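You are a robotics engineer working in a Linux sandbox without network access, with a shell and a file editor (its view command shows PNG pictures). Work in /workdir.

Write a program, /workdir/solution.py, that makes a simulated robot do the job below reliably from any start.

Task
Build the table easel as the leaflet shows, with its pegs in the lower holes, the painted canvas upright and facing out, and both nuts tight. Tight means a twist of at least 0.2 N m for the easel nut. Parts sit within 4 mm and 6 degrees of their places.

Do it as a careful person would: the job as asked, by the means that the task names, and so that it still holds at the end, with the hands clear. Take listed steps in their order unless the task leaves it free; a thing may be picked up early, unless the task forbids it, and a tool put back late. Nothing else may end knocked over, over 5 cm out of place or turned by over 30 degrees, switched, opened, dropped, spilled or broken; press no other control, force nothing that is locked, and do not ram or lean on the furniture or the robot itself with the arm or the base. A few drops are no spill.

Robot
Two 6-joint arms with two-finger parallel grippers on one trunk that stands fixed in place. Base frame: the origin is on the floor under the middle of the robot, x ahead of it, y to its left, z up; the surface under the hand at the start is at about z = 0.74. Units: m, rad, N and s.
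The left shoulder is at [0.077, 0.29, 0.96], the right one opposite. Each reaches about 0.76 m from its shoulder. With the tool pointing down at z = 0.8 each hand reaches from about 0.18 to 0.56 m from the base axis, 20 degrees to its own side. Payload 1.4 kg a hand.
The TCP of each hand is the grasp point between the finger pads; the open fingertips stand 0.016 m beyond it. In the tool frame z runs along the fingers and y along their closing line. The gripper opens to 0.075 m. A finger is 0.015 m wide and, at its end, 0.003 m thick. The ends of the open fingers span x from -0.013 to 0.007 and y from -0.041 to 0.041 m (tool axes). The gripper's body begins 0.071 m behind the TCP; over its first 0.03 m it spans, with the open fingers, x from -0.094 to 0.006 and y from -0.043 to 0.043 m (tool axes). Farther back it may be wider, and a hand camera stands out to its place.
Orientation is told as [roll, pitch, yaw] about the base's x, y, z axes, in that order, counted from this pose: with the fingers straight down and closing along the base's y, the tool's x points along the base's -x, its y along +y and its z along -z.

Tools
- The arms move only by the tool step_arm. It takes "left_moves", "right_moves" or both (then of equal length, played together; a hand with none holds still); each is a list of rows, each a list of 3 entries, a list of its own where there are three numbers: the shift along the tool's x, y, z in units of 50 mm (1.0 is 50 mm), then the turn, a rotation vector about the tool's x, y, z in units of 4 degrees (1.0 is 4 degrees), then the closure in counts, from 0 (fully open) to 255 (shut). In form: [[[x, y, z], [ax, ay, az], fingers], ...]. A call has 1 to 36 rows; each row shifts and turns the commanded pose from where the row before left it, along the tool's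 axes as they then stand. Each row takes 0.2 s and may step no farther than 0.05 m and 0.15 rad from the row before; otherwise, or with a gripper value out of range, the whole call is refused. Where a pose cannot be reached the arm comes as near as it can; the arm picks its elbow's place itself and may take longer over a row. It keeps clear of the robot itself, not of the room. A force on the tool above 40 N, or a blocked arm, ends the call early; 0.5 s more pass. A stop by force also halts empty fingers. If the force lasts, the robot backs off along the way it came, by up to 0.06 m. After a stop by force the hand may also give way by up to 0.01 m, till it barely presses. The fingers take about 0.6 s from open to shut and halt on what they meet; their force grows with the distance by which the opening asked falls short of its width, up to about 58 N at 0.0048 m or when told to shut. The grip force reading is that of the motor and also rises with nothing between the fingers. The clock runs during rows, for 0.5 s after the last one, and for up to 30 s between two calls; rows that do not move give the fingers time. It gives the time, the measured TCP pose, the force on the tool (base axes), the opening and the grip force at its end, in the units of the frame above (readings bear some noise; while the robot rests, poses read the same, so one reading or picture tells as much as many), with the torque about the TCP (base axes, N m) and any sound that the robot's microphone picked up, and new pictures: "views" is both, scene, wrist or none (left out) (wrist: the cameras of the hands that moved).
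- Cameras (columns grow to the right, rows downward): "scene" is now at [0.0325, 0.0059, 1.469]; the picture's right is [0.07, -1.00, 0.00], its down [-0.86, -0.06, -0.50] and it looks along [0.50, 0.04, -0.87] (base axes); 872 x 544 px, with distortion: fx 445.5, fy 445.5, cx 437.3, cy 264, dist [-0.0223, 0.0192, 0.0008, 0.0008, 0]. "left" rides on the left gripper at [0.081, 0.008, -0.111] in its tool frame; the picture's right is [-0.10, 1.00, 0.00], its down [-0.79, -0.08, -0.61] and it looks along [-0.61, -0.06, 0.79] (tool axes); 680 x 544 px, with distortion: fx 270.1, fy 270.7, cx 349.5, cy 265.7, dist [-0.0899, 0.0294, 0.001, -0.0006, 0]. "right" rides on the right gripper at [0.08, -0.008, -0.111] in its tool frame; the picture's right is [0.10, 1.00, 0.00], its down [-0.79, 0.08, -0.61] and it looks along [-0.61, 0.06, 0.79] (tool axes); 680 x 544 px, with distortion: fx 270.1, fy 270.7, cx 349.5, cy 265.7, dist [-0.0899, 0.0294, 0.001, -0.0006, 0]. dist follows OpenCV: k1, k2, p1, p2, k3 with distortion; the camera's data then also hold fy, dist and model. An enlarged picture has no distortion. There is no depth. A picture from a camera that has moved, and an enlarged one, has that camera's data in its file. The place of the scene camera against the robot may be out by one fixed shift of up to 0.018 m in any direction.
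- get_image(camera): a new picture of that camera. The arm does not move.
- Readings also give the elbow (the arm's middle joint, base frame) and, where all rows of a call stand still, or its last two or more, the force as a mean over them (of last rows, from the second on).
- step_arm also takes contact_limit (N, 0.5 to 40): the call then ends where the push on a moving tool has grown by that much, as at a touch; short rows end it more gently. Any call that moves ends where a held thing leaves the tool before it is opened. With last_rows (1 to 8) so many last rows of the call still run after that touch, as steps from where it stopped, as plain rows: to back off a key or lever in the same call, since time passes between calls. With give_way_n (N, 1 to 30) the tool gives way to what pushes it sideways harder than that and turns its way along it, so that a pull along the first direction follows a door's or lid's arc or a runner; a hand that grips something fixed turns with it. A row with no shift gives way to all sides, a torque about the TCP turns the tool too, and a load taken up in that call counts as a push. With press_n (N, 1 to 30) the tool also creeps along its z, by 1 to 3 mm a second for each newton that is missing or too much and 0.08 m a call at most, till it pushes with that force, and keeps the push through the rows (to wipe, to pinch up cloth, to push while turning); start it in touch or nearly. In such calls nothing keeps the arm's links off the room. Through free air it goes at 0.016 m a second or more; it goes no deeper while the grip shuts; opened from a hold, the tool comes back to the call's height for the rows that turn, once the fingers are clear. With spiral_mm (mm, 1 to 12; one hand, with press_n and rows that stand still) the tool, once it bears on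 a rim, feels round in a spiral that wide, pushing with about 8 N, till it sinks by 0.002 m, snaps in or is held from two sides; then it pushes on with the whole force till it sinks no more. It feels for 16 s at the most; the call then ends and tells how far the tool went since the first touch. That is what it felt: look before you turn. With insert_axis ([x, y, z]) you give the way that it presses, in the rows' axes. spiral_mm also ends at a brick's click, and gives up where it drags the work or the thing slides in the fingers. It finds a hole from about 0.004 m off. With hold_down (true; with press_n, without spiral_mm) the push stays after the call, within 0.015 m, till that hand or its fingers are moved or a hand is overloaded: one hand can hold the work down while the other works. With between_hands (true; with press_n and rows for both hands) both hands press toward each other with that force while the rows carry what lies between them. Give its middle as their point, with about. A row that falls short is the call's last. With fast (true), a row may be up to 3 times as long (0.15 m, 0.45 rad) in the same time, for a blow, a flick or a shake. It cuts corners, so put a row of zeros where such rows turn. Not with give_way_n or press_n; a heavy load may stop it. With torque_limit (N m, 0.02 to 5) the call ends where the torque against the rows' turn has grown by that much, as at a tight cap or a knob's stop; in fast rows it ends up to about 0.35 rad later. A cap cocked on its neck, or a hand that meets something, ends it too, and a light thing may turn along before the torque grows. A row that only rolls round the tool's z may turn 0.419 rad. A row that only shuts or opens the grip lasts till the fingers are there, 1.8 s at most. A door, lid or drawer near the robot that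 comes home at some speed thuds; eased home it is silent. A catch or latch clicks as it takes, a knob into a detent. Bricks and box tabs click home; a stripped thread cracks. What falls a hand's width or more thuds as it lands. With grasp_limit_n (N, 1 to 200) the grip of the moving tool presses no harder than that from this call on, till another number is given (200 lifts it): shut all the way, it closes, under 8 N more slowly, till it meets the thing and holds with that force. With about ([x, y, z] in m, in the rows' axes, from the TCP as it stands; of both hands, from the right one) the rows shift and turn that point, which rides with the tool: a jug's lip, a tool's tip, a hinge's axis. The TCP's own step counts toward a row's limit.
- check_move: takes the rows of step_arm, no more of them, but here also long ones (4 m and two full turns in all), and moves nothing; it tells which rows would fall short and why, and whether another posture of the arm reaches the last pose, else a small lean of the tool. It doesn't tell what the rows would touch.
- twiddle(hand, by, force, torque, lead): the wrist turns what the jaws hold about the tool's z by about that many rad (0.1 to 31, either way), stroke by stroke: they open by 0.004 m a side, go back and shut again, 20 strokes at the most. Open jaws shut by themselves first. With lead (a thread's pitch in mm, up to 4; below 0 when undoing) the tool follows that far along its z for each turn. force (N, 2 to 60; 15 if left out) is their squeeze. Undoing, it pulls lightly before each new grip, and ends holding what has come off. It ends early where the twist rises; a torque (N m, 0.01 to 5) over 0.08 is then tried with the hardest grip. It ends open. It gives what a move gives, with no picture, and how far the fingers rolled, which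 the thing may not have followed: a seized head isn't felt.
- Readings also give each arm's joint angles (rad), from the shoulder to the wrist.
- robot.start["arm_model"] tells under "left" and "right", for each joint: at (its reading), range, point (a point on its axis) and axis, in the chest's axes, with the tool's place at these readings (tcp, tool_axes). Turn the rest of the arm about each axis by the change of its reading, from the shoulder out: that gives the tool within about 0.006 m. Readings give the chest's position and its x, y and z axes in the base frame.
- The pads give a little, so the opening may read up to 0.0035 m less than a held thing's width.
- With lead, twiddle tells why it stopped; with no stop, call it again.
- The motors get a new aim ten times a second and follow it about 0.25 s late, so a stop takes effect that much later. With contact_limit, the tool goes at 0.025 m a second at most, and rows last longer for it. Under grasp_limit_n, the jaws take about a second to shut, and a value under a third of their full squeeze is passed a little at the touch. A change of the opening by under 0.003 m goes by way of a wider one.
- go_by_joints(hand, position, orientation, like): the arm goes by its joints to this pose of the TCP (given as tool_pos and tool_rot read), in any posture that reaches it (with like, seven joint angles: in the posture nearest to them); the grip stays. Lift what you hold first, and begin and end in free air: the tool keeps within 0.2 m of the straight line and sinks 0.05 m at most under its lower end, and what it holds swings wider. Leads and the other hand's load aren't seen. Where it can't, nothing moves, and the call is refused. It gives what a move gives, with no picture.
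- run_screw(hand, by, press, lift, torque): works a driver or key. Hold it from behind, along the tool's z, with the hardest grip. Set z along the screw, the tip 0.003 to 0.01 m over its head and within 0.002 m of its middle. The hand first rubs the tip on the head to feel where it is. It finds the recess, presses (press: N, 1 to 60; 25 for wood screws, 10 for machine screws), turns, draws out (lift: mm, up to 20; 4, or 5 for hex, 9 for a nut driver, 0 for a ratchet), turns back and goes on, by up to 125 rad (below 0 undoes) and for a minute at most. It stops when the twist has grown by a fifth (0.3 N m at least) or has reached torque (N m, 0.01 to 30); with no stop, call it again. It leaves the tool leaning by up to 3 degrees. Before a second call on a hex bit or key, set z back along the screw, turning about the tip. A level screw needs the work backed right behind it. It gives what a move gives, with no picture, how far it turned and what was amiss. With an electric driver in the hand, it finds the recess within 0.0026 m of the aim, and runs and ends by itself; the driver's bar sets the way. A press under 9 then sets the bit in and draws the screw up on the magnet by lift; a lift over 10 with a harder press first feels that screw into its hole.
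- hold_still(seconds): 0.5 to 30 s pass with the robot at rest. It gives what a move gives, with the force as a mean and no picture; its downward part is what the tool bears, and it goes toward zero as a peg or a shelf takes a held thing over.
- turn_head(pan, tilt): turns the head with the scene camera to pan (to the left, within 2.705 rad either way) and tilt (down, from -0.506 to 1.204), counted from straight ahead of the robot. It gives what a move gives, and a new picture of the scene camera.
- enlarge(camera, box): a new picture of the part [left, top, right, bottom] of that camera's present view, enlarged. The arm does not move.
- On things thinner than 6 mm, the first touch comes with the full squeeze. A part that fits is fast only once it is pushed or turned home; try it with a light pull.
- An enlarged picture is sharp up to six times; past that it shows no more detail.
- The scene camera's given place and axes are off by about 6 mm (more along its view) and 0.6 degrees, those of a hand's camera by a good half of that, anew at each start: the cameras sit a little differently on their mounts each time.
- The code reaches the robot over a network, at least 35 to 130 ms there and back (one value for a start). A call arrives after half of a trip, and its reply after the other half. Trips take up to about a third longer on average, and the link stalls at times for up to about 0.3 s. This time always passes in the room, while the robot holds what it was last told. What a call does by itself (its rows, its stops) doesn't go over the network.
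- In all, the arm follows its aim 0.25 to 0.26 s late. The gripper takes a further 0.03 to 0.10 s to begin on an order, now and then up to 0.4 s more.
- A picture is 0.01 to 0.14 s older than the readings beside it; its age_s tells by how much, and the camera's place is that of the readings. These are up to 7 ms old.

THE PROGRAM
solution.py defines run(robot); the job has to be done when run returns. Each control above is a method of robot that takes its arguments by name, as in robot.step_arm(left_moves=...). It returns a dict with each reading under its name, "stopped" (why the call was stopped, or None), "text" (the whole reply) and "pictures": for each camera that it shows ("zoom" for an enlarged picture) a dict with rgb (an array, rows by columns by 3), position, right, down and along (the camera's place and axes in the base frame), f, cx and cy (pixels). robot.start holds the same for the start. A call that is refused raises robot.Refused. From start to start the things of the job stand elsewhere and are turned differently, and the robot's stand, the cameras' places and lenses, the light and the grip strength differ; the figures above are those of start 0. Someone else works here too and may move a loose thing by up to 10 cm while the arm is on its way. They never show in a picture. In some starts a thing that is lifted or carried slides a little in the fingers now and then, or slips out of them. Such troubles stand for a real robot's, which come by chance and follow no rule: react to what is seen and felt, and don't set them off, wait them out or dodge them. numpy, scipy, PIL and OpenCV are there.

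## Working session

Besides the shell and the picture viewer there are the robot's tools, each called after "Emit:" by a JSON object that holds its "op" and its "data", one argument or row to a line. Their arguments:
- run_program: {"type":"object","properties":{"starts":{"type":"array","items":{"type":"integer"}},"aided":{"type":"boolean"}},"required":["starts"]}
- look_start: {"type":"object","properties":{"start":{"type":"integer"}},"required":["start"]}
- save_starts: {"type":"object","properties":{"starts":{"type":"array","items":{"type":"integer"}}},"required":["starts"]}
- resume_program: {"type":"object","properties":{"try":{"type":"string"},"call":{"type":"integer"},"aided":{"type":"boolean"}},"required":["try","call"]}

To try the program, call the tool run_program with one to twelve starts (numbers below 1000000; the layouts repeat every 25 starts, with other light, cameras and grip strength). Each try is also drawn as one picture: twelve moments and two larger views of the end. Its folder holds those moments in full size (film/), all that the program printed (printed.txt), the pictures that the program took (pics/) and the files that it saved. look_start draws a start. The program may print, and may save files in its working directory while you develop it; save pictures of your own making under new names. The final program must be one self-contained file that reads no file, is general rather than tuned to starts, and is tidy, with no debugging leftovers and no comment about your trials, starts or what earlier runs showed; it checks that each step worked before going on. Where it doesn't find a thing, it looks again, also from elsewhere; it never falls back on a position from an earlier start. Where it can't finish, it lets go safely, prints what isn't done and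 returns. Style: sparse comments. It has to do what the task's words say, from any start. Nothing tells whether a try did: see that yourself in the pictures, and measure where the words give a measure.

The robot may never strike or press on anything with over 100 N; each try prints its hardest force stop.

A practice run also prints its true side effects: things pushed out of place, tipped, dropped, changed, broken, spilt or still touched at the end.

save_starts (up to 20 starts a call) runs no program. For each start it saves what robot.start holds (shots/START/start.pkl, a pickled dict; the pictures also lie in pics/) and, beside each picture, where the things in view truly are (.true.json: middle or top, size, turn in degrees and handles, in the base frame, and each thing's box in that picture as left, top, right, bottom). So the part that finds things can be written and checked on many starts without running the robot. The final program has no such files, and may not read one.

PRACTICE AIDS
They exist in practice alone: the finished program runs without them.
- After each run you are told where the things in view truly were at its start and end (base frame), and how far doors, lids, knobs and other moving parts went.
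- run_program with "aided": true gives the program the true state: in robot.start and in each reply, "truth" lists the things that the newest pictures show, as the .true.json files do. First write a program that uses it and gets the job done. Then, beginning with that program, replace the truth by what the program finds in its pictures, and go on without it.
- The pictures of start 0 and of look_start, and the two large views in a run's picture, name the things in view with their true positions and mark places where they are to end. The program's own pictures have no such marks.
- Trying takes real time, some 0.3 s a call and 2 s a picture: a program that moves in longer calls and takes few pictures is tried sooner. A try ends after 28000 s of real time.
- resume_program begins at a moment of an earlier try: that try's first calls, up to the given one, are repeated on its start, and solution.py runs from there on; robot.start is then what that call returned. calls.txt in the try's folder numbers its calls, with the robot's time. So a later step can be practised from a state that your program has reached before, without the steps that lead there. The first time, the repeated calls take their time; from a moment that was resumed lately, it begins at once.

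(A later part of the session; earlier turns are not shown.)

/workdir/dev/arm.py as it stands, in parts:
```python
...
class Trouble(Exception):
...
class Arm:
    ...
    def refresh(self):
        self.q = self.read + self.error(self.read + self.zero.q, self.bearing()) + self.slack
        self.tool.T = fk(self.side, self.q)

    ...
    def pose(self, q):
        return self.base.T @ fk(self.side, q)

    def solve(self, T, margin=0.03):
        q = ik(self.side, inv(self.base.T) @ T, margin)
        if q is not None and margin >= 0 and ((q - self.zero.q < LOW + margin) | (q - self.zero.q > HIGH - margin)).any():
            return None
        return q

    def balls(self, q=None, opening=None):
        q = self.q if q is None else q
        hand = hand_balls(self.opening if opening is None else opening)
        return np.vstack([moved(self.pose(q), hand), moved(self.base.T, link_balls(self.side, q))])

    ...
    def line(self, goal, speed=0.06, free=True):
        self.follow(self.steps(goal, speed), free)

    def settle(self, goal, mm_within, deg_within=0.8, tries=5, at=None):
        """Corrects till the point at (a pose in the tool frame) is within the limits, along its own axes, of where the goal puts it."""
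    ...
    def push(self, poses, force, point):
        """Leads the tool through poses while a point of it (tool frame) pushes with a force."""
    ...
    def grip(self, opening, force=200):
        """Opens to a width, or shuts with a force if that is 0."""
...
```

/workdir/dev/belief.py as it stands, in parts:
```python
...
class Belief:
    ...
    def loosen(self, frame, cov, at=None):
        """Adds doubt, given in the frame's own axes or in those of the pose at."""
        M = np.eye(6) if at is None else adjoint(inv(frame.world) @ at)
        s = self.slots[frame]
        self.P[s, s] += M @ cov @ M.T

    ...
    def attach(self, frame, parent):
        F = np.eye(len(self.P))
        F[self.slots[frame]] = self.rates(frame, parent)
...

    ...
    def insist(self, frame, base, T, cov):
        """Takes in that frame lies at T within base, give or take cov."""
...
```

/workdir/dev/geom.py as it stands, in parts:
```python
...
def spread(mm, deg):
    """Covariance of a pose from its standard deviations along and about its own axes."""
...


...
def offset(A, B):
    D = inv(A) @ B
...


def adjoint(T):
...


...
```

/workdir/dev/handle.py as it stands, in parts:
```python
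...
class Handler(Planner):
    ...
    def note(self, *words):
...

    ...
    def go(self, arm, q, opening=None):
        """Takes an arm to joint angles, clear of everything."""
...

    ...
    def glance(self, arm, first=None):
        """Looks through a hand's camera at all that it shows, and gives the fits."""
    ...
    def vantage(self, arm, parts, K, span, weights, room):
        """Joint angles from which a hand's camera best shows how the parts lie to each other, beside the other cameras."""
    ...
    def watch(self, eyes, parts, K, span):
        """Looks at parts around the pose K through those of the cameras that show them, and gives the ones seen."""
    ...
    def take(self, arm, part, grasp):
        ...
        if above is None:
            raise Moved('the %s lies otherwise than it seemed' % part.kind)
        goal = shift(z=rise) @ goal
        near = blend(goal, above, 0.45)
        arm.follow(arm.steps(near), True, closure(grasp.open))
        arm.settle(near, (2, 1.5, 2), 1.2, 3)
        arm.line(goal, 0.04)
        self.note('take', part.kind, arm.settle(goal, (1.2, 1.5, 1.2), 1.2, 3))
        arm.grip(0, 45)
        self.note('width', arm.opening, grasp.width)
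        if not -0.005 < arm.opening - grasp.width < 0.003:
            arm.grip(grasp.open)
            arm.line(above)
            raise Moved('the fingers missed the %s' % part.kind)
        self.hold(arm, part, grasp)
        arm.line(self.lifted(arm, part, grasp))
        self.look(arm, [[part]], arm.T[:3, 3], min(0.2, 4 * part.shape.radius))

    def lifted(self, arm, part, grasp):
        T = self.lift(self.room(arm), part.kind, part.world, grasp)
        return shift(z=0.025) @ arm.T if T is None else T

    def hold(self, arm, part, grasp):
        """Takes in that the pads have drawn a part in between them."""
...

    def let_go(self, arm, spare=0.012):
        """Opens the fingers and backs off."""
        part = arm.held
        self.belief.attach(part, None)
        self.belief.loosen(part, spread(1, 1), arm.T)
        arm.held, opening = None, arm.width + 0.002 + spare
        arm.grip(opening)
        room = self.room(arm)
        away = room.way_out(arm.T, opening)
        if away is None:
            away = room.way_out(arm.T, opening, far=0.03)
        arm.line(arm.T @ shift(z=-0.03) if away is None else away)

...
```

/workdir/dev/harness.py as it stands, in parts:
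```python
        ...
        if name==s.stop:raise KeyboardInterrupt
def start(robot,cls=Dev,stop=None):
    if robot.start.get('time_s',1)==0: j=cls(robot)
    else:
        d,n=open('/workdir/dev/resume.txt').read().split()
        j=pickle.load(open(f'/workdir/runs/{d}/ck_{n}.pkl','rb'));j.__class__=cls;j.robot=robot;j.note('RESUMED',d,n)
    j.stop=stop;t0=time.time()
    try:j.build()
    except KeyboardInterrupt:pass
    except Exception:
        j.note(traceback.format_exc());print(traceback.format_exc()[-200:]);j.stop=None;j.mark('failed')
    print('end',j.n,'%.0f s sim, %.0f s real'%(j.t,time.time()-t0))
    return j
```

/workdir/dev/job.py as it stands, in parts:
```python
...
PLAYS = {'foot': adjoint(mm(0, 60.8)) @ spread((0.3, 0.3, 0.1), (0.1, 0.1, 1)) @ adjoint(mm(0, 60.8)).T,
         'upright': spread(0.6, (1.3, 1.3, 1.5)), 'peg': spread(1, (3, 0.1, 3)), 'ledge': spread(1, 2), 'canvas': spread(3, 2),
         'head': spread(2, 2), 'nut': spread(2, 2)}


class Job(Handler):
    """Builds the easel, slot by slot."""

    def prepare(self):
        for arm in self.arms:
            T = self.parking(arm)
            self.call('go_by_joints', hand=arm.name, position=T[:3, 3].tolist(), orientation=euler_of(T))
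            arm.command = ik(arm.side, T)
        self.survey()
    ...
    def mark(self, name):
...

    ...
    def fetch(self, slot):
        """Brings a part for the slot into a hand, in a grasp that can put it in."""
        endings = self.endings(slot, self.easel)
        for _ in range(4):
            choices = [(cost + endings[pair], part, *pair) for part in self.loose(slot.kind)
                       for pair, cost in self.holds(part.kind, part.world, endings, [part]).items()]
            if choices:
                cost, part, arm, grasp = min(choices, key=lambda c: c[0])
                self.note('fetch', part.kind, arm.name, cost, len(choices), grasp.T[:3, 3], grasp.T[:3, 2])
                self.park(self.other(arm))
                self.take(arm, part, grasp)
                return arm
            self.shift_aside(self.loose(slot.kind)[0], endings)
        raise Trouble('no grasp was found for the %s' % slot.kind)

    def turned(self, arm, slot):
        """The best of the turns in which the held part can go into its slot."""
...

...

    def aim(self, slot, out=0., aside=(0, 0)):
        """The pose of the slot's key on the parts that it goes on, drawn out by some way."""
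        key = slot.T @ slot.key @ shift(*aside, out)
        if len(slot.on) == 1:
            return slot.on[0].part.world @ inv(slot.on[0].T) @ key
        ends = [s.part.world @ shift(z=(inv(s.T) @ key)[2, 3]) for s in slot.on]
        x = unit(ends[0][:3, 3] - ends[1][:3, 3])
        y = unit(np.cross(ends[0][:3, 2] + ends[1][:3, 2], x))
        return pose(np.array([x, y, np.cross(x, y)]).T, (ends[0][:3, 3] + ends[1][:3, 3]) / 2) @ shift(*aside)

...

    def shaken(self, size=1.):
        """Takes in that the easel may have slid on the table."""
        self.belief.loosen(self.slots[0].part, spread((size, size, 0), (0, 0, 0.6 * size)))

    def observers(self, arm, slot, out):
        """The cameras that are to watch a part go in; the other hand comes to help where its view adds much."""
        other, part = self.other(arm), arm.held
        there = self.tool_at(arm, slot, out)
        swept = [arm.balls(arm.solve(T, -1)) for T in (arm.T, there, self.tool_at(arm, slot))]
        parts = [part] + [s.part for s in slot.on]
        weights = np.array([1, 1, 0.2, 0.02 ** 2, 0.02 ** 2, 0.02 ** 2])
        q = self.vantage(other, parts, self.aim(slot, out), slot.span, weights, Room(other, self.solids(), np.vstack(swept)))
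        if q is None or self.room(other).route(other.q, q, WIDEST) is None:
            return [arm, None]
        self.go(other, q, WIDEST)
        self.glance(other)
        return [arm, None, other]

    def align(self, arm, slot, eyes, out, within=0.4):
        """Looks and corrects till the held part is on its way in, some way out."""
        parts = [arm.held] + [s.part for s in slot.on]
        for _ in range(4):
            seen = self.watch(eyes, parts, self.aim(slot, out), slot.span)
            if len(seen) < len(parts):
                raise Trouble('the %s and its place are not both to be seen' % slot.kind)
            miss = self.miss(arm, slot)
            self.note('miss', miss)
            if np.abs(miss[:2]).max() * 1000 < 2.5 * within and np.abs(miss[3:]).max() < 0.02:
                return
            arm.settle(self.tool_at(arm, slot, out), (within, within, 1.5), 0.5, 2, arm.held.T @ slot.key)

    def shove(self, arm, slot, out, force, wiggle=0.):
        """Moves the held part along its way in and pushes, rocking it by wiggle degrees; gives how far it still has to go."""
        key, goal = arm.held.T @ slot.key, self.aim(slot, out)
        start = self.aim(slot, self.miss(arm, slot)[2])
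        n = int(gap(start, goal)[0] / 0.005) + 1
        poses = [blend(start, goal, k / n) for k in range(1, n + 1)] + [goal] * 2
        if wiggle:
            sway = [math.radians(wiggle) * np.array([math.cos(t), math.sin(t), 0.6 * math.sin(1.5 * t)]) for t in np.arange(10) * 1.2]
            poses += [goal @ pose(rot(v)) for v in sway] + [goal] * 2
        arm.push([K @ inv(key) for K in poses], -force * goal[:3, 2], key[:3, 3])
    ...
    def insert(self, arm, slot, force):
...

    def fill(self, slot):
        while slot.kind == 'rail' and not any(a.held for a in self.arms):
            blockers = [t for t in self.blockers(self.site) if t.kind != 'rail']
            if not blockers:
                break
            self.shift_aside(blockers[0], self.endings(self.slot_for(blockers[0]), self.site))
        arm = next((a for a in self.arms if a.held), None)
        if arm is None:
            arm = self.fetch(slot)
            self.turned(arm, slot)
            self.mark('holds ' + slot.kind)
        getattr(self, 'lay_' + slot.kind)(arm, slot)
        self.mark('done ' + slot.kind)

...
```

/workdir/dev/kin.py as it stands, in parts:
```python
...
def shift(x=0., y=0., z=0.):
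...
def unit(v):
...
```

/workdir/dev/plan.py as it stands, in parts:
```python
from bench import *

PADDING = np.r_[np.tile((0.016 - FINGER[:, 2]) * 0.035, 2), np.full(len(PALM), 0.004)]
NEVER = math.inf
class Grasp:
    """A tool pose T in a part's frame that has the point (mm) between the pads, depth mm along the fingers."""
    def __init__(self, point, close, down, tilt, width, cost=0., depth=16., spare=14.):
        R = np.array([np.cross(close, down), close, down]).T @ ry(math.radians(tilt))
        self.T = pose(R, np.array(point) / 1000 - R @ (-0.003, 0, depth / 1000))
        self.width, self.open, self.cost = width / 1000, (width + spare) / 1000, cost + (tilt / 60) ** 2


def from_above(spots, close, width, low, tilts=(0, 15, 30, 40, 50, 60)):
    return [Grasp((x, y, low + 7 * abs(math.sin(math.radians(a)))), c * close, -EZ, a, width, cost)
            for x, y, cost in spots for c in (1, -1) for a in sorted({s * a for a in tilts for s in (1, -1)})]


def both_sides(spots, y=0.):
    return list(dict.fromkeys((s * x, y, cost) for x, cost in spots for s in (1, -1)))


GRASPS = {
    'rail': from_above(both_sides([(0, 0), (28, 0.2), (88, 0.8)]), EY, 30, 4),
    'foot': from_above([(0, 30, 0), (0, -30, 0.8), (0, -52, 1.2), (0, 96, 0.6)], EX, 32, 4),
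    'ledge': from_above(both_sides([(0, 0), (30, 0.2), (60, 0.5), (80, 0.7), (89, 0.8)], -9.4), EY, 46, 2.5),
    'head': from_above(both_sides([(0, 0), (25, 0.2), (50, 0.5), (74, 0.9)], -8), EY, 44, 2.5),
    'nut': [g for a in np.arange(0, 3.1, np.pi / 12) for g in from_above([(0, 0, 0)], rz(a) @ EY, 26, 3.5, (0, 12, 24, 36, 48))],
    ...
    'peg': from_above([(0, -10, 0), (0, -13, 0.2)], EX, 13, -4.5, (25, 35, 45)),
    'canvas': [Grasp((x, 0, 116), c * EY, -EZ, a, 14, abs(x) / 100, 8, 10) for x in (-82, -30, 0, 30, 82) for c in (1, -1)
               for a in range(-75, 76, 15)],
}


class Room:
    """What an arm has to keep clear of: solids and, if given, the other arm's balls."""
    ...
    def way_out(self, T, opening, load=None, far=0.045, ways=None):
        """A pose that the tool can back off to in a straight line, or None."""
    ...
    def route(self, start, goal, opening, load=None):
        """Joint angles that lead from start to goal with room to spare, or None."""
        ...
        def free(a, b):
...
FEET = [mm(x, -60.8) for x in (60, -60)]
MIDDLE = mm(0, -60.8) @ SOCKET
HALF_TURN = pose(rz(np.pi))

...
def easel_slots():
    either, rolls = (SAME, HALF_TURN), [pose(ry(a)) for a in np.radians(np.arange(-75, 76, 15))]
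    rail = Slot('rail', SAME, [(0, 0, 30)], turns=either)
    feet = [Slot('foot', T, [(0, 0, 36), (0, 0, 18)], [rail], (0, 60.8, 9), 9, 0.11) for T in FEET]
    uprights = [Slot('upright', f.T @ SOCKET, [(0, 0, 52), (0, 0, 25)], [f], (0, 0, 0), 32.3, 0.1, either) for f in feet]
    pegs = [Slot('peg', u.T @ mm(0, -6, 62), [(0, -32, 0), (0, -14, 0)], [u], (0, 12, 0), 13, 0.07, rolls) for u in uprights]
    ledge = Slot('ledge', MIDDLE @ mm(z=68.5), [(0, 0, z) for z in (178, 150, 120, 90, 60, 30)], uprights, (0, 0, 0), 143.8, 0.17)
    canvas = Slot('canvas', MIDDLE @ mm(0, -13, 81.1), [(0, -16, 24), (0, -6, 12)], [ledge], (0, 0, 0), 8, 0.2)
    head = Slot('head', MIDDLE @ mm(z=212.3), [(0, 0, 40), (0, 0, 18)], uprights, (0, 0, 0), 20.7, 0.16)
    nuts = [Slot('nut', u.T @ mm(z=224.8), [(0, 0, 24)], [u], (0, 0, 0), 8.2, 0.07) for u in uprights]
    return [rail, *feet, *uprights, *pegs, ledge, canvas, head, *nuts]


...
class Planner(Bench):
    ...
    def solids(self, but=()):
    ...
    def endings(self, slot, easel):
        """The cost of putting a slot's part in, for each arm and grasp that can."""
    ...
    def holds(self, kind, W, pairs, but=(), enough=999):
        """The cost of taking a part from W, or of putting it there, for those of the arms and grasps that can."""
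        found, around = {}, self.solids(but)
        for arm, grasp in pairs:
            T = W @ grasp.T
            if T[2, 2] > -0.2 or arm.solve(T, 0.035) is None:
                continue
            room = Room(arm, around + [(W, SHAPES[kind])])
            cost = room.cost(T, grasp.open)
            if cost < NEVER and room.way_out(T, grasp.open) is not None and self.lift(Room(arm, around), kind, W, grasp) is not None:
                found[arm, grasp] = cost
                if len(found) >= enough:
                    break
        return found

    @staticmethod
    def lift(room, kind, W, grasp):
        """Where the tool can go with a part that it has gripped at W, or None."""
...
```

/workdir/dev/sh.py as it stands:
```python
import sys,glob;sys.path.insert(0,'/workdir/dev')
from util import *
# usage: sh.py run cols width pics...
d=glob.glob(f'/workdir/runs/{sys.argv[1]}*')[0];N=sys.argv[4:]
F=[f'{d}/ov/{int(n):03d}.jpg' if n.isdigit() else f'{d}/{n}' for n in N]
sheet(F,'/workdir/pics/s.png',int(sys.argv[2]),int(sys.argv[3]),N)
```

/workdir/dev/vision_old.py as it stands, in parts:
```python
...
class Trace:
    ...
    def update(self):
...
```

```bash
cd /workdir; cat runs/017_start5/log.txt | cut -c1-150; N=$(ls runs/017_start5/ov | sed 's/.jpg//' | tr '\n' ' '); python dev/sh.py 017 4 480 $N
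```

```text
195 372s RESUMED 016_start5 195
196 373s shove 4 8 0 [2.3 -0.4 3.7|0.1 -0.3 0.2] [ 2.7 -0.8  4. ]
197 374s shove 4 12 0 [1.6 -1.5 3.8|-0.1 -0.7 -0.0] [ 3.3 -0.6  9.9]
198 376s shove 4 16 0 [1.1 -1.0 3.2|0.2 -0.3 0.1] [-0.3  0.1 13. ]
199 377s shove 4 0 0 [0.5 0.1 5.2|-0.1 -0.0 -0.4] [ 0.8 -0.9 -0.7]
201 377s seen [-0.3 -0.3 5.8|-0.2 0.1 -0.3]
202 379s up [-0.5 -0.6 10.2|-0.2 0.1 -0.2] [ 1.7  0.5 -2.1]
204 379s seen [0.1 -0.3 9.9|-0.1 0.0 -0.0]
205 381s shove 4 2 0 [-0.2 0.2 4.6|-0.0 0.1 -0.0] [-2.1  0.9  2.7]
206 382s shove 4 0 0 [0.4 0.1 4.7|-0.0 0.0 -0.0] [-0.8  0.3  0.9]
210 385s placed [1.4 -0.1 5.2|-1.3 0.2 0.0]
214 397s placed [1.4 0.7 5.4|-1.2 0.1 0.2]
```

View /workdir/pics/s.png

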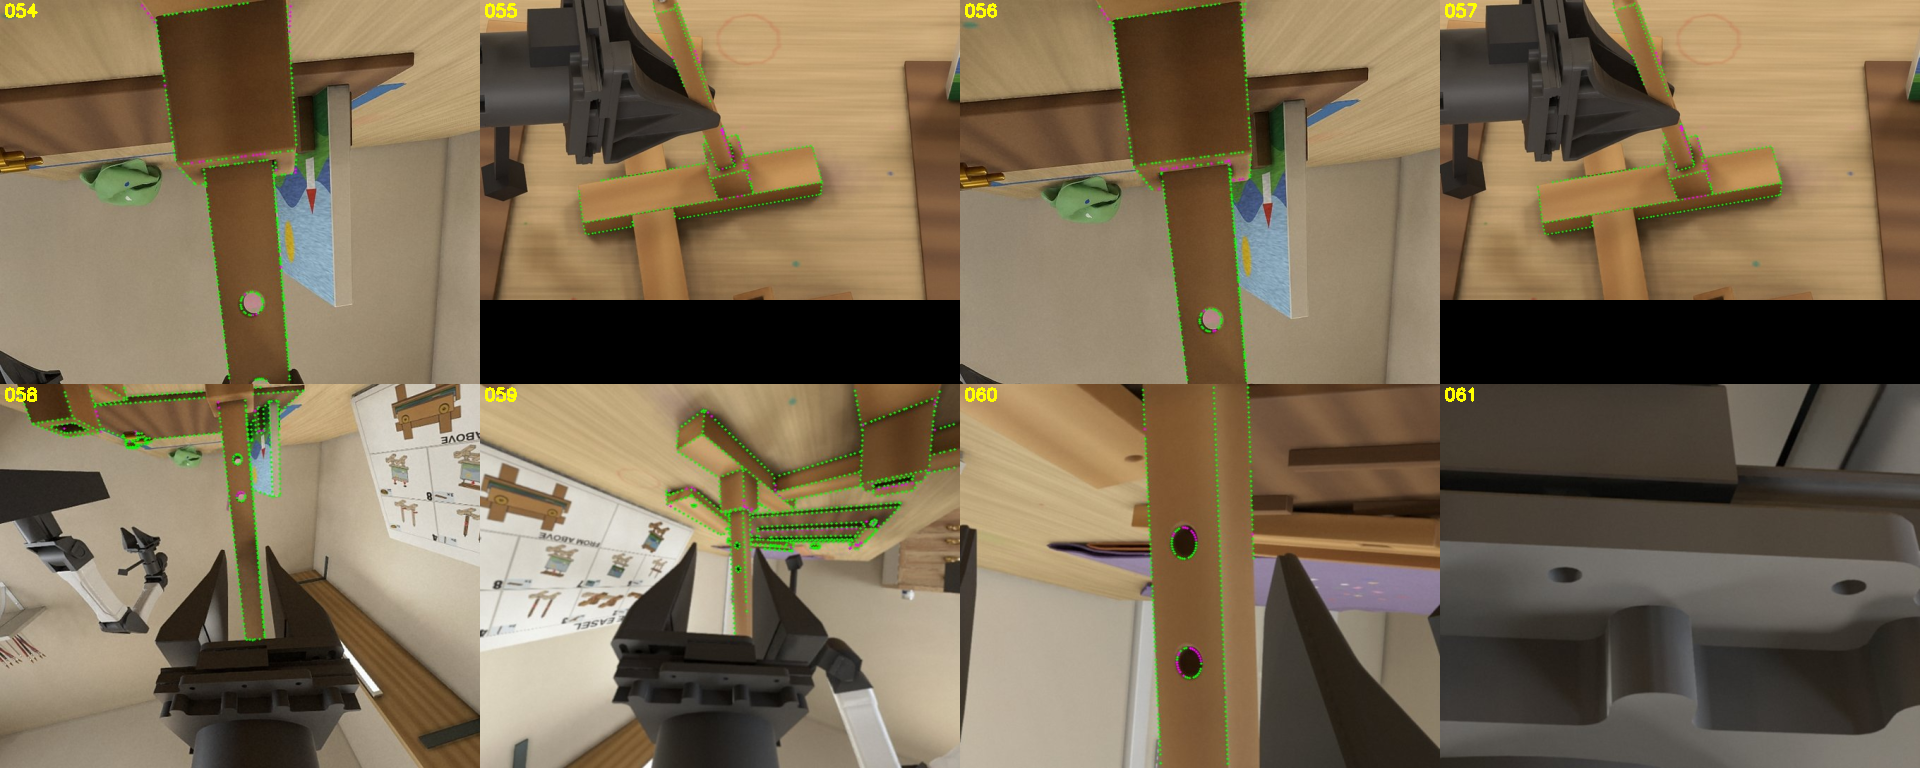

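```bash
cd /workdir/dev; python - <<'E'
s=open('plan.py').read()
s=s.replace("MIDDLE = mm(0, -60.8) @ SOCKET\n","FLOOR = SOCKET @ mm(z=4.6)\nMIDDLE = mm(0, -60.8) @ FLOOR\n")
s=s.replace("f.T @ SOCKET, [(0, 0, 52), (0, 0, 25)], [f], (0, 0, 0), 32.3,","f.T @ FLOOR, [(0, 0, 48), (0, 0, 25)], [f], (0, 0, 0), 27.7,")
s=s.replace('''        self.width, self.open, self.cost = width / 1000, (width + spare) / 1000, cost + (tilt / 60) ** 2
''','''        self.width, self.open, self.cost = width / 1000, (width + spare) / 1000, cost + (tilt / 60) ** 2
        self.final, self.skew = self, 0.

    def askew(self, pivot, turn, wider):
        """This grasp turned about a point (mm): a pinch that lines the part up with the pads once it is free."""
        other = copy.copy(self)
        other.skew = math.radians(np.linalg.norm(turn))
        other.T = mm(*pivot) @ pose(rot(np.radians(turn))) @ inv(mm(*pivot)) @ self.T
        other.open, other.cost = self.open + wider / 1000, self.cost + 3 * other.skew
        return other
''')
s=s.replace("from bench import *\n","import copy\nfrom bench import *\n")
s=s.replace('''    'canvas': [Grasp((x, 0, 116), c * EY, -EZ, a, 14, abs(x) / 100, 8, 10) for x in (-82, -30, 0, 30, 82) for c in (1, -1)
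               for a in range(-75, 76, 15)],
}
''','''    'canvas': [Grasp((x, 0, 114), c * EY, -EZ, a, 14, abs(x) / 100, 8, 10) for x in (-84, -30, -15, 0, 15, 30, 84) for c in (1, -1)
               for a in range(-70, 71, 10)],
}
PINCHES = {g: [g.askew((0, 0, 117), b * EX, 8 + b * 0.35) for b in (8, 16, 24, 32, 38, 44, 50)] for g in GRASPS['canvas']}
''')
s=s.replace('''        for arm, grasp in pairs:
            T = W @ grasp.T
            if T[2, 2] > -0.2 or arm.solve(T, 0.035) is None:
                continue
            room = Room(arm, around + [(W, SHAPES[kind])])
            cost = room.cost(T, grasp.open)
            if cost < NEVER and room.way_out(T, grasp.open) is not None and self.lift(Room(arm, around), kind, W, grasp) is not None:
                found[arm, grasp] = cost
                if len(found) >= enough:
                    break
        return found
''','''        for arm, final in pairs:
            for grasp in [final] + PINCHES.get(final, []):
                T = W @ grasp.T
                if T[2, 2] > -0.2 or arm.solve(T, 0.035) is None:
                    continue
                room = Room(arm, around + [(W, SHAPES[kind])])
                cost = room.cost(T, grasp.open)
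                if cost < NEVER and room.way_out(T, grasp.open) is not None and self.lift(Room(arm, around), kind, W, grasp) is not None:
                    found[arm, grasp] = cost + grasp.cost - final.cost
            if len(found) >= enough:
                break
        return found
''')
s=s.replace('''        T = W @ grasp.T
        ways = (EZ, unit(2 * EZ - T[:3, 2] * (1, 1, 0)), unit(EZ - 2 * T[:3, 2] * (1, 1, 0)))
        for way in ways:
''','''        T = W @ grasp.T
        if kind == 'canvas':
            return next((up for up in [shift(z=0.042) @ T] if room.cost(up, grasp.width) < NEVER), None)
        for way in (EZ, unit(2 * EZ - T[:3, 2] * (1, 1, 0)), unit(EZ - 2 * T[:3, 2] * (1, 1, 0))):
''')
open('plan.py','w').write(s)

s=open('handle.py').read()
s=s.replace('''        arm.grip(0, 45)
        self.note('width', arm.opening, grasp.width)
        if not -0.005 < arm.opening - grasp.width < 0.003:''','''        arm.grip(0, 9 if grasp.skew else 45)
        self.note('width', arm.opening, grasp.width)
        if not -0.005 < arm.opening - grasp.width < 0.003 + 0.025 * grasp.skew:''')
s=s.replace('''        self.hold(arm, part, grasp)
        arm.line(self.lifted(arm, part, grasp))
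''','''        up = self.lift(self.room(arm, [part]), part.kind, part.world, grasp)
        up = shift(z=0.03) @ arm.T if up is None else up @ inv(part.world @ grasp.T) @ arm.T
        arm.held, arm.width = part, grasp.width - 0.001
        self.belief.attach(part, arm.tool)
        arm.line(up, 0.04)
        if grasp.skew:
            arm.grip(0, 45)
            self.note('width', arm.opening, grasp.width)
            part.T = inv(grasp.final.T) @ grasp.T @ part.T
        self.held_flat(arm, grasp)
''')
a=s.index("    def lifted(");b=s.index("    def let_go(")
s=s[:a]+'''    def held_flat(self, arm, grasp):
        """Takes in that the pads have drawn the part in between them."""
        M, loose = adjoint(grasp.final.T), 1 + 8 * grasp.skew
        self.belief.loosen(arm.held, spread((0.7 * loose, 3, 0.7 * loose), (4, 1.5 * loose, 4)), arm.T)
        self.belief.insist(arm.held, arm.tool, inv(grasp.final.T), M @ spread((300, 0.4 * loose, 300), (0.8 * loose, 300, 0.8 * loose)) @ M.T)

'''+s[b:]
open('handle.py','w').write(s)

s=open('job.py').read()
s=s.replace("cost + endings[pair], part, *pair)","cost + endings[arm, grasp.final], part, arm, grasp)").replace("for pair, cost in self.holds(part.kind, part.world, endings","for (arm, grasp), cost in self.holds(part.kind, part.world, endings")
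a=s.index("    def aim(self");b=s.index("    def shaken(")
s=s[:a]+'''    def guide(self, slot, base=None, tilt=0.):
        """How the held part is led in: by its key, or tilted, by its hole for one of two bases."""
        self.slot, self.base, self.tilt = slot, base, pose(ry(tilt))
        self.key = slot.key if base is None else shift((inv(slot.T) @ base.T)[0, 3]) @ slot.key

    def aim(self, out=0., aside=(0, 0)):
        """The pose for the key on the parts that it goes on, drawn out by some way."""
        slot = self.slot
        K = slot.T @ self.key @ shift(z=out)
        if len(slot.on) == 1:
            return slot.on[0].part.world @ inv(slot.on[0].T) @ K @ shift(*aside)
        ends = {s: s.part.world @ shift(z=(inv(s.T) @ K)[2, 3]) for s in slot.on}
        a, b = ends.values()
        x = unit(a[:3, 3] - b[:3, 3])
        y = unit(np.cross(a[:3, 2] + b[:3, 2], x))
        return pose(np.array([x, y, np.cross(x, y)]).T, ends.get(self.base, (a + b) / 2)[:3, 3]) @ shift(*aside)

    def tool_at(self, arm, out=0., aside=(0, 0)):
        return self.aim(out, aside) @ self.tilt @ inv(arm.held.T @ self.key)

    def miss(self, arm):
        """How the held part's key lies to its way in: aside, still to go, and turned."""
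        K = arm.held.world @ self.key @ inv(self.tilt)
        out = offset(self.aim(), K)[2]
        return offset(self.aim(out), K) + np.r_[0, 0, out, 0, 0, 0]

'''+s[b:]
a=s.index("    def shaken(");b=s.index("    def fill(")
s=s[:a]+'''    def shaken(self, size=1.):
        """Takes in that the easel may have slid on the table, and its uprights rocked in their sockets."""
        self.belief.loosen(self.slots[0].part, spread((size, size, 0), (0, 0, 0.6 * size)))
        for slot in self.slots:
            if slot.part and slot.kind == 'upright':
                self.belief.loosen(slot.part, spread(0.05, np.array([0.25, 0.4, 0.3]) * min(size, 1)), slot.part.world @ mm(z=14))

    def observers(self, arm, out):
        """The cameras that are to watch a part go in; the other hand comes to help where its view adds much."""
        other = self.other(arm)
        swept = [arm.balls(arm.solve(T, -1)) for T in (arm.T, self.tool_at(arm, out), self.tool_at(arm, out / 2), self.tool_at(arm))]
        weights = np.array([1, 1, 0.2, 0.02 ** 2, 0.02 ** 2, 0.02 ** 2])
        q = self.vantage(other, [arm.held] + [s.part for s in self.slot.on], self.aim(out), self.slot.span, weights,
                         Room(other, self.solids(), np.vstack(swept)))
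        if q is None or self.room(other).route(other.q, q, WIDEST) is None:
            return [arm, None]
        self.go(other, q, WIDEST)
        self.glance(other)
        return [arm, None, other]

    def inspect(self, arm, out):
        """Looks at the held part and the parts that it goes on."""
        slot = self.slot
        parts = [arm.held] + [s.part for s in slot.on]
        middle = self.aim(out) @ inv(self.key) @ slot.key @ shift(z=min(0, slot.mouth - out) * (out > slot.mouth))
        seen = self.watch(self.eyes, parts, middle, slot.span)
        self.note('seen', self.miss(arm), len(seen))
        if len(seen) < len(parts):
            raise Trouble('the %s and its place are not both to be seen' % slot.kind)
        return self.miss(arm)

    def align(self, arm, out, within=1.):
        """Looks and corrects till the held part is on its way in, some way out."""
        for _ in range(4):
            miss = self.inspect(arm, out)
            if np.abs(miss[:2]).max() * 1000 < within and np.abs(miss[3:]).max() < 0.02:
                return
            arm.settle(self.tool_at(arm, out), (within / 2, within / 2, 1.5), 0.5, 2, arm.held.T @ self.key)

    def shove(self, arm, out, force, wiggle=0.):
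        """Moves the held part along its way in and pushes, rocking it by wiggle degrees; gives how far it still has to go."""
        key, goal, start = arm.held.T @ self.key, self.aim(out) @ self.tilt, self.miss(arm)[2]
        poses = [self.aim(z) @ self.tilt for z in np.linspace(start, out, int(abs(start - out) / 0.005) + 2)[1:]] + [goal] * 2
        if wiggle:
            sway = [math.radians(wiggle) * np.array([math.cos(t), math.sin(t), 0.6 * math.sin(1.5 * t)]) for t in np.arange(10) * 1.2]
            poses += [goal @ pose(rot(v)) for v in sway] + [goal] * 2
        arm.push([K @ inv(key) for K in poses], -force * goal[:3, 2], key[:3, 3])
        self.note('shove', out * 1000, force, wiggle, self.miss(arm), arm.force)
        return self.miss(arm)[2]

    def enter(self, arm, depth=0.0055, above=0.003):
        """Tries the part at the mouth, a little elsewhere each time, till it goes in."""
        mouth, level = self.slot.mouth, self.slot.kind == 'peg'
        for k, aside in enumerate(TRIES):
            arm.line(self.tool_at(arm, mouth + above, aside), 0.03, False)
            if k % 3 == 0:
                self.shaken(0.5 * (k > 0))
                self.align(arm, mouth + above)
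            self.note('settle', arm.settle(self.tool_at(arm, mouth + above, aside), (0.4, 0.4, 1.5), 0.5, 4, arm.held.T @ self.key))
            arm.line(self.tool_at(arm, mouth - depth, aside), 0.015, False)
            self.note('peck', self.miss(arm))
            if self.miss(arm)[2] > mouth - 0.0035:
                self.shove(arm, mouth - depth, 1.2, 0.7)
            if level:
                self.shaken(1.5)
                self.inspect(arm, mouth)
            if self.miss(arm)[2] < mouth - 0.003:
                return
        raise Trouble('the %s does not go in' % self.slot.kind)

    def home(self, arm, force):
        """Pushes a part that has entered all the way in."""
        left = self.shove(arm, 0, min(1, force / 2))
        for share, wiggle in ((0.5, 0), (1, 1), (1, 2)):
            if left > 0.0012:
                left = self.shove(arm, 0, share * force, wiggle)
        if left > 0.003:
            raise Trouble('the %s does not go home' % self.slot.kind)

    def present(self, arm, slot):
        """Carries the held part to just before its slot, and sets the cameras on it."""
        self.guide(slot)
        self.go(arm, arm.solve(self.aim() @ inv(slot.key) @ slot.shifts[0] @ inv(arm.held.T), 0))
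        self.shaken()
        self.glance(arm, arm.held)
        self.eyes = self.observers(arm, slot.mouth + 0.003)
        self.mark('over ' + slot.kind)

    def release(self, arm, slot):
        """Lets go of a part in its slot and checks that it stays there."""
        part, parent = arm.held, slot.on[0] if slot.kind in ('upright', 'peg') else self.slots[0]
        self.shove(arm, 0, 0)
        self.let_go(arm, 0.008)
        self.shaken()
        self.belief.attach(part, parent.part)
        if slot.kind == 'upright':
            part.T = part.T @ mm(z=14) @ pose(rx(-0.018)) @ mm(z=-14)
        self.glance(arm, part)
        place = self.aim() @ inv(self.key)
        self.note('placed', offset(place, part.world))
        slot.part = part
        self.belief.insist(part, parent.part, inv(parent.part.world) @ place, PLAYS[slot.kind])

    def lay_foot(self, arm, slot):
        self.enter(arm)
        self.home(arm, 4)

    lay_upright = lay_foot

    def lay_peg(self, arm, slot):
        self.enter(arm)
        for _ in range(3):
            self.shove(arm, -0.001, 0.5)
            self.shaken(1.5)
            if self.inspect(arm, slot.mouth)[2] < 0.001:
                return
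        raise Trouble('the peg does not go home')

    def lay_ledge(self, arm, slot):
        """Tilted a little, it takes the upright far from the hand first, and then leads that one along."""
        hand = inv(arm.held.T)[0, 3]
        far, near = sorted(slot.on, key=lambda s: s.T[0, 3] * hand)
        for base in (far, near):
            self.guide(slot, base, math.copysign(0.075, far.T[0, 3]))
            self.enter(arm, above=0.003 if base is far else 0.002)
        self.guide(slot)
        self.home(arm, 2.5)

    lay_head = lay_ledge

    def lay_canvas(self, arm, slot):
        arm.line(self.tool_at(arm, 0.013, (0, -0.004)))
        self.inspect(arm, 0.013)
        arm.settle(self.tool_at(arm, 0.013, (0, -0.003)), (1.5, 1, 1.5), 0.7, 3, arm.held.T)
        arm.line(self.tool_at(arm, 0.003, (0, -0.002)), 0.02, False)
        self.home(arm, 2)

'''+s[b:]
s=s.replace('''        getattr(self, 'lay_' + slot.kind)(arm, slot)
''','''        if slot.on and getattr(self, 'slot', None) is not slot:
            self.present(arm, slot)
        getattr(self, 'lay_' + slot.kind)(arm, slot)
        if slot.on:
            self.release(arm, slot)
''')
s=s.replace('''class Job(Handler):''','''TRIES = 0.0005 * np.array([(0, 0), (0, 0), (1, 1), (0, 0), (-1, -1), (1, -1), (0, 0), (-1, 1), (2, 0), (-2, 0), (0, 2), (0, -2)])


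class Job(Handler):''').replace("'nut': spread(2, 2)}\n\n\n","'nut': spread(2, 2)}\n")
open('job.py','w').write(s)
s=open('harness.py').read()
s=s.replace("j.robot=robot;","j.robot=robot;refresh(j);")
s=s.replace("def start(","""def refresh(j):
    for o,n in zip(j.slots,easel_slots()):
        o.__dict__.update({k:v for k,v in n.__dict__.items() if k not in('part','on')})
    for t in j.things:t.shape=SHAPES[t.kind]
def start(""")
open('harness.py','w').write(s)
E
cat > ../solution.py <<'E'
import sys;sys.path.insert(0,'/workdir/dev')
from harness import *
def run(robot):
    start(robot,stop='done ledge')
E
grep MARK ../runs/016_start5/log.txt | tail -4; echo "016_start5 176" > resume.txt
```

```text
167 329s MARK done foot
176 341s MARK holds upright
179 350s MARK over upright
195 372s MARK failed
```

Emit:
{"op": "resume_program", "data": {
  "try": "016_start5",
  "call": 176
}}

```text
start 5: the program ran to its end; ended at 502 s after 121 calls; force stops 0; side effects: none; picture: runs/018_start5/film.png
truly, at the start (base frame, m): easel cross rail middle [0.496, 0.03, 0.749], turned 90.0 degrees; easel foot middle [0.317, 0.004, 0.766], turned 164.0 degrees; easel upright middle [0.328, 0.307, 0.76], turned -2.0 degrees; ledge peg middle [0.317, -0.274, 0.752], turned -90.0 degrees; easel foot middle [0.375, -0.195, 0.772], turned 70.0 degrees; easel upright middle [0.378, 0.306, 0.76], turned -2.0 degrees; ledge peg middle [0.317, -0.329, 0.752], turned -90.0 degrees; easel ledge middle [0.576, 0.379, 0.76], turned -170.0 degrees; painted canvas middle [0.548, -0.245, 0.81], turned -90.0 degrees; easel head rail middle [0.576, 0.123, 0.751], turned 87.0 degrees; easel nut middle [0.435, 0.047, 0.747], turned 119.0 degrees; easel nut middle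 [0.274, -0.394, 0.747], turned -92.0 degrees; canvas board middle [0.43, -0.245, 0.758], turned -90.0 degrees; upright board middle [0.453, 0.303, 0.747], turned -92.0 degrees
truly, at the end (base frame, m): easel cross rail middle [0.391, 0.06, 0.749], turned -169.0 degrees; easel foot middle [0.458, 0.034, 0.766], turned 12.0 degrees; easel upright middle [0.339, 0.012, 0.877], turned 11.0 degrees; ledge peg middle [0.317, -0.274, 0.752], turned -90.0 degrees; easel foot middle [0.339, 0.012, 0.766], turned 11.0 degrees; easel upright middle [0.458, 0.035, 0.877], turned 12.0 degrees; ledge peg middle [0.317, -0.329, 0.752], turned -90.0 degrees; easel ledge middle [0.576, 0.379, 0.76], turned -170.0 degrees; painted canvas middle [0.548, -0.245, 0.81], turned -90.0 degrees; easel head rail middle [0.576, 0.123, 0.751], turned 87.0 degrees; easel nut middle [0.427, 0.492, 0.747], turned 0.0 degrees; easel nut middle [0.274, -0.394, 0.747], turned -92.0 degrees; canvas board middle [0.43, -0.245, 0.758], turned -90.0 degrees
  self.take(arm, part, grasp)
    ~~~~~~~~~^^^^^^^^^^^^^^^^^^
  File "/workdir/dev/handle.py", line 137, in take
    raise Moved('a part is not where it was')
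handle.Moved: a part is not where it was

end 297 502 s sim, 323 s real
```

```bash
cd /workdir; cat runs/018_start5/log.txt | cut -c1-150
```

```text
176 341s RESUMED 016_start5 176
179 351s vantage 0.8104 0.69 41
179 351s MARK over upright
182 354s seen [-2.6 1.9 28.5|0.5 0.6 0.7] 2
186 356s seen [-0.7 0.0 29.6|0.2 0.1 0.1] 2
190 360s settle [-0.2 -0.7 0.6|-0.2 0.1 -0.0]
191 362s peck [-0.7 -0.1 21.0|-0.1 0.2 -0.1]
192 364s shove 0 1 0 [-0.6 0.2 -0.1|0.2 0.1 -0.0] [-0.9  1.   1.8]
193 365s shove 0 0 0 [-0.3 -0.9 -0.0|-0.1 0.2 0.1] [-0.2  1.   0.7]
197 369s placed [1.1 -2.0 0.2|-1.7 0.2 -0.3]
197 369s MARK done upright
197 369s fetch upright left 0.3852 5 [ 0.     -0.0076  0.0946] [ 0.      0.9397 -0.342 ]
203 382s take upright [0.3 -0.9 1.0|0.4 0.1 0.5]
205 384s width 0.0172 0.018
207 386s turn 1 0.2162
207 386s MARK holds upright
210 398s vantage 7.54 0.8897 45
213 409s MARK over upright
217 411s seen [-3.4 0.3 30.1|0.4 0.6 -0.1] 2
222 414s seen [-1.7 0.7 29.5|0.2 0.5 -0.1] 2
227 416s seen [-0.4 0.9 29.6|0.2 0.3 0.2] 2
231 421s settle [0.4 0.5 -0.6|0.1 0.1 0.2]
232 422s peck [-0.4 -0.4 22.8|-0.2 0.1 0.0]
233 424s shove 0 1 0 [-1.5 0.8 0.4|0.1 0.5 0.3] [-2.5  0.7  1.9]
234 425s shove 0 0 0 [-1.1 0.1 0.7|0.0 0.2 -0.1] [-0.1  0.9 -1. ]
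238 429s placed [-1.0 0.5 0.8|-0.9 0.3 -0.2]
238 429s MARK done upright
238 429s aside peg right [ 0.3613 -0.1701  0.7525] -0.2618
252 466s take peg [-4.2 -0.3 -47.6|0.1 1.0 0.6]
254 467s width 0 0.013
257 470s moved the fingers missed the peg
265 472s review [] []
265 472s aside peg right [ 0.4037 -0.4949  0.7465] 2.88
267 476s moved a part is not where it was
275 481s review [] []
275 481s aside peg right [ 0.4037 -0.4949  0.7465] 2.88
277 486s moved a part is not where it was
285 490s review [] []
285 490s aside peg right [ 0.4376 -0.2756  0.7525] -0.5236
287 494s moved a part is not where it was
295 498s review [] []
295 498s aside peg right [ 0.4226 -0.2756  0.7525] -0.5236
297 502s moved a part is not where it was
297 502s Traceback (most recent call last):
  File "/workdir/dev/harness.py", line 46, in start
    try:j.build()
        ~~~~~~~^^
  File "/workdir/dev/job.py", line 262, in build
    self.fill(slot)
    ~~~~~~~~~^^^^^^
  File "/workdir/dev/job.py", line 244, in fill
    arm = self.fetch(slot)
  File "/workdir/dev/job.py", line 57, in fetch
    self.shift_aside(self.loose(slot.kind)[0], endings)
    ~~~~~~~~~~~~~~~~^^^^^^^^^^^^^^^^^^^^^^^^^^^^^^^^^^^
  File "/workdir/dev/job.py", line 41, in shift_aside
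    self.take(arm, part, grasp)
    ~~~~~~~~~^^^^^^^^^^^^^^^^^^
  File "/workdir/dev/handle.py", line 137, in take
    raise Moved('a part is not where it was')
handle.Moved: a part is not where it was

297 502s MARK failed
```

```bash
cd /workdir; ls dev; wc -l dev/*.py; cat solution.py; ls runs | tail -5
```

```text
__pycache__
arm.py
belief.py
bench.py
body.py
dims.py
explore.py
find.py
geom.py
handle.py
harness.py
job.py
kin.py
mock.py
parts.py
plan.py
resume.txt
sh.py
truth.py
util.py
vision.py
vision_old.py
   228 dev/arm.py
   107 dev/belief.py
   153 dev/bench.py
    85 dev/body.py
    50 dev/dims.py
    33 dev/explore.py
   134 dev/find.py
   159 dev/geom.py
   204 dev/handle.py
    51 dev/harness.py
   268 dev/job.py
   149 dev/kin.py
    27 dev/mock.py
    23 dev/parts.py
   307 dev/plan.py
     6 dev/sh.py
    15 dev/truth.py
    38 dev/util.py
   266 dev/vision.py
   289 dev/vision_old.py
  2592 total
import sys;sys.path.insert(0,'/workdir/dev')
from harness import *
def run(robot):
    start(robot,stop='done ledge')
015_start5
016_start5
017_start5
018_start5
marks.txt
```

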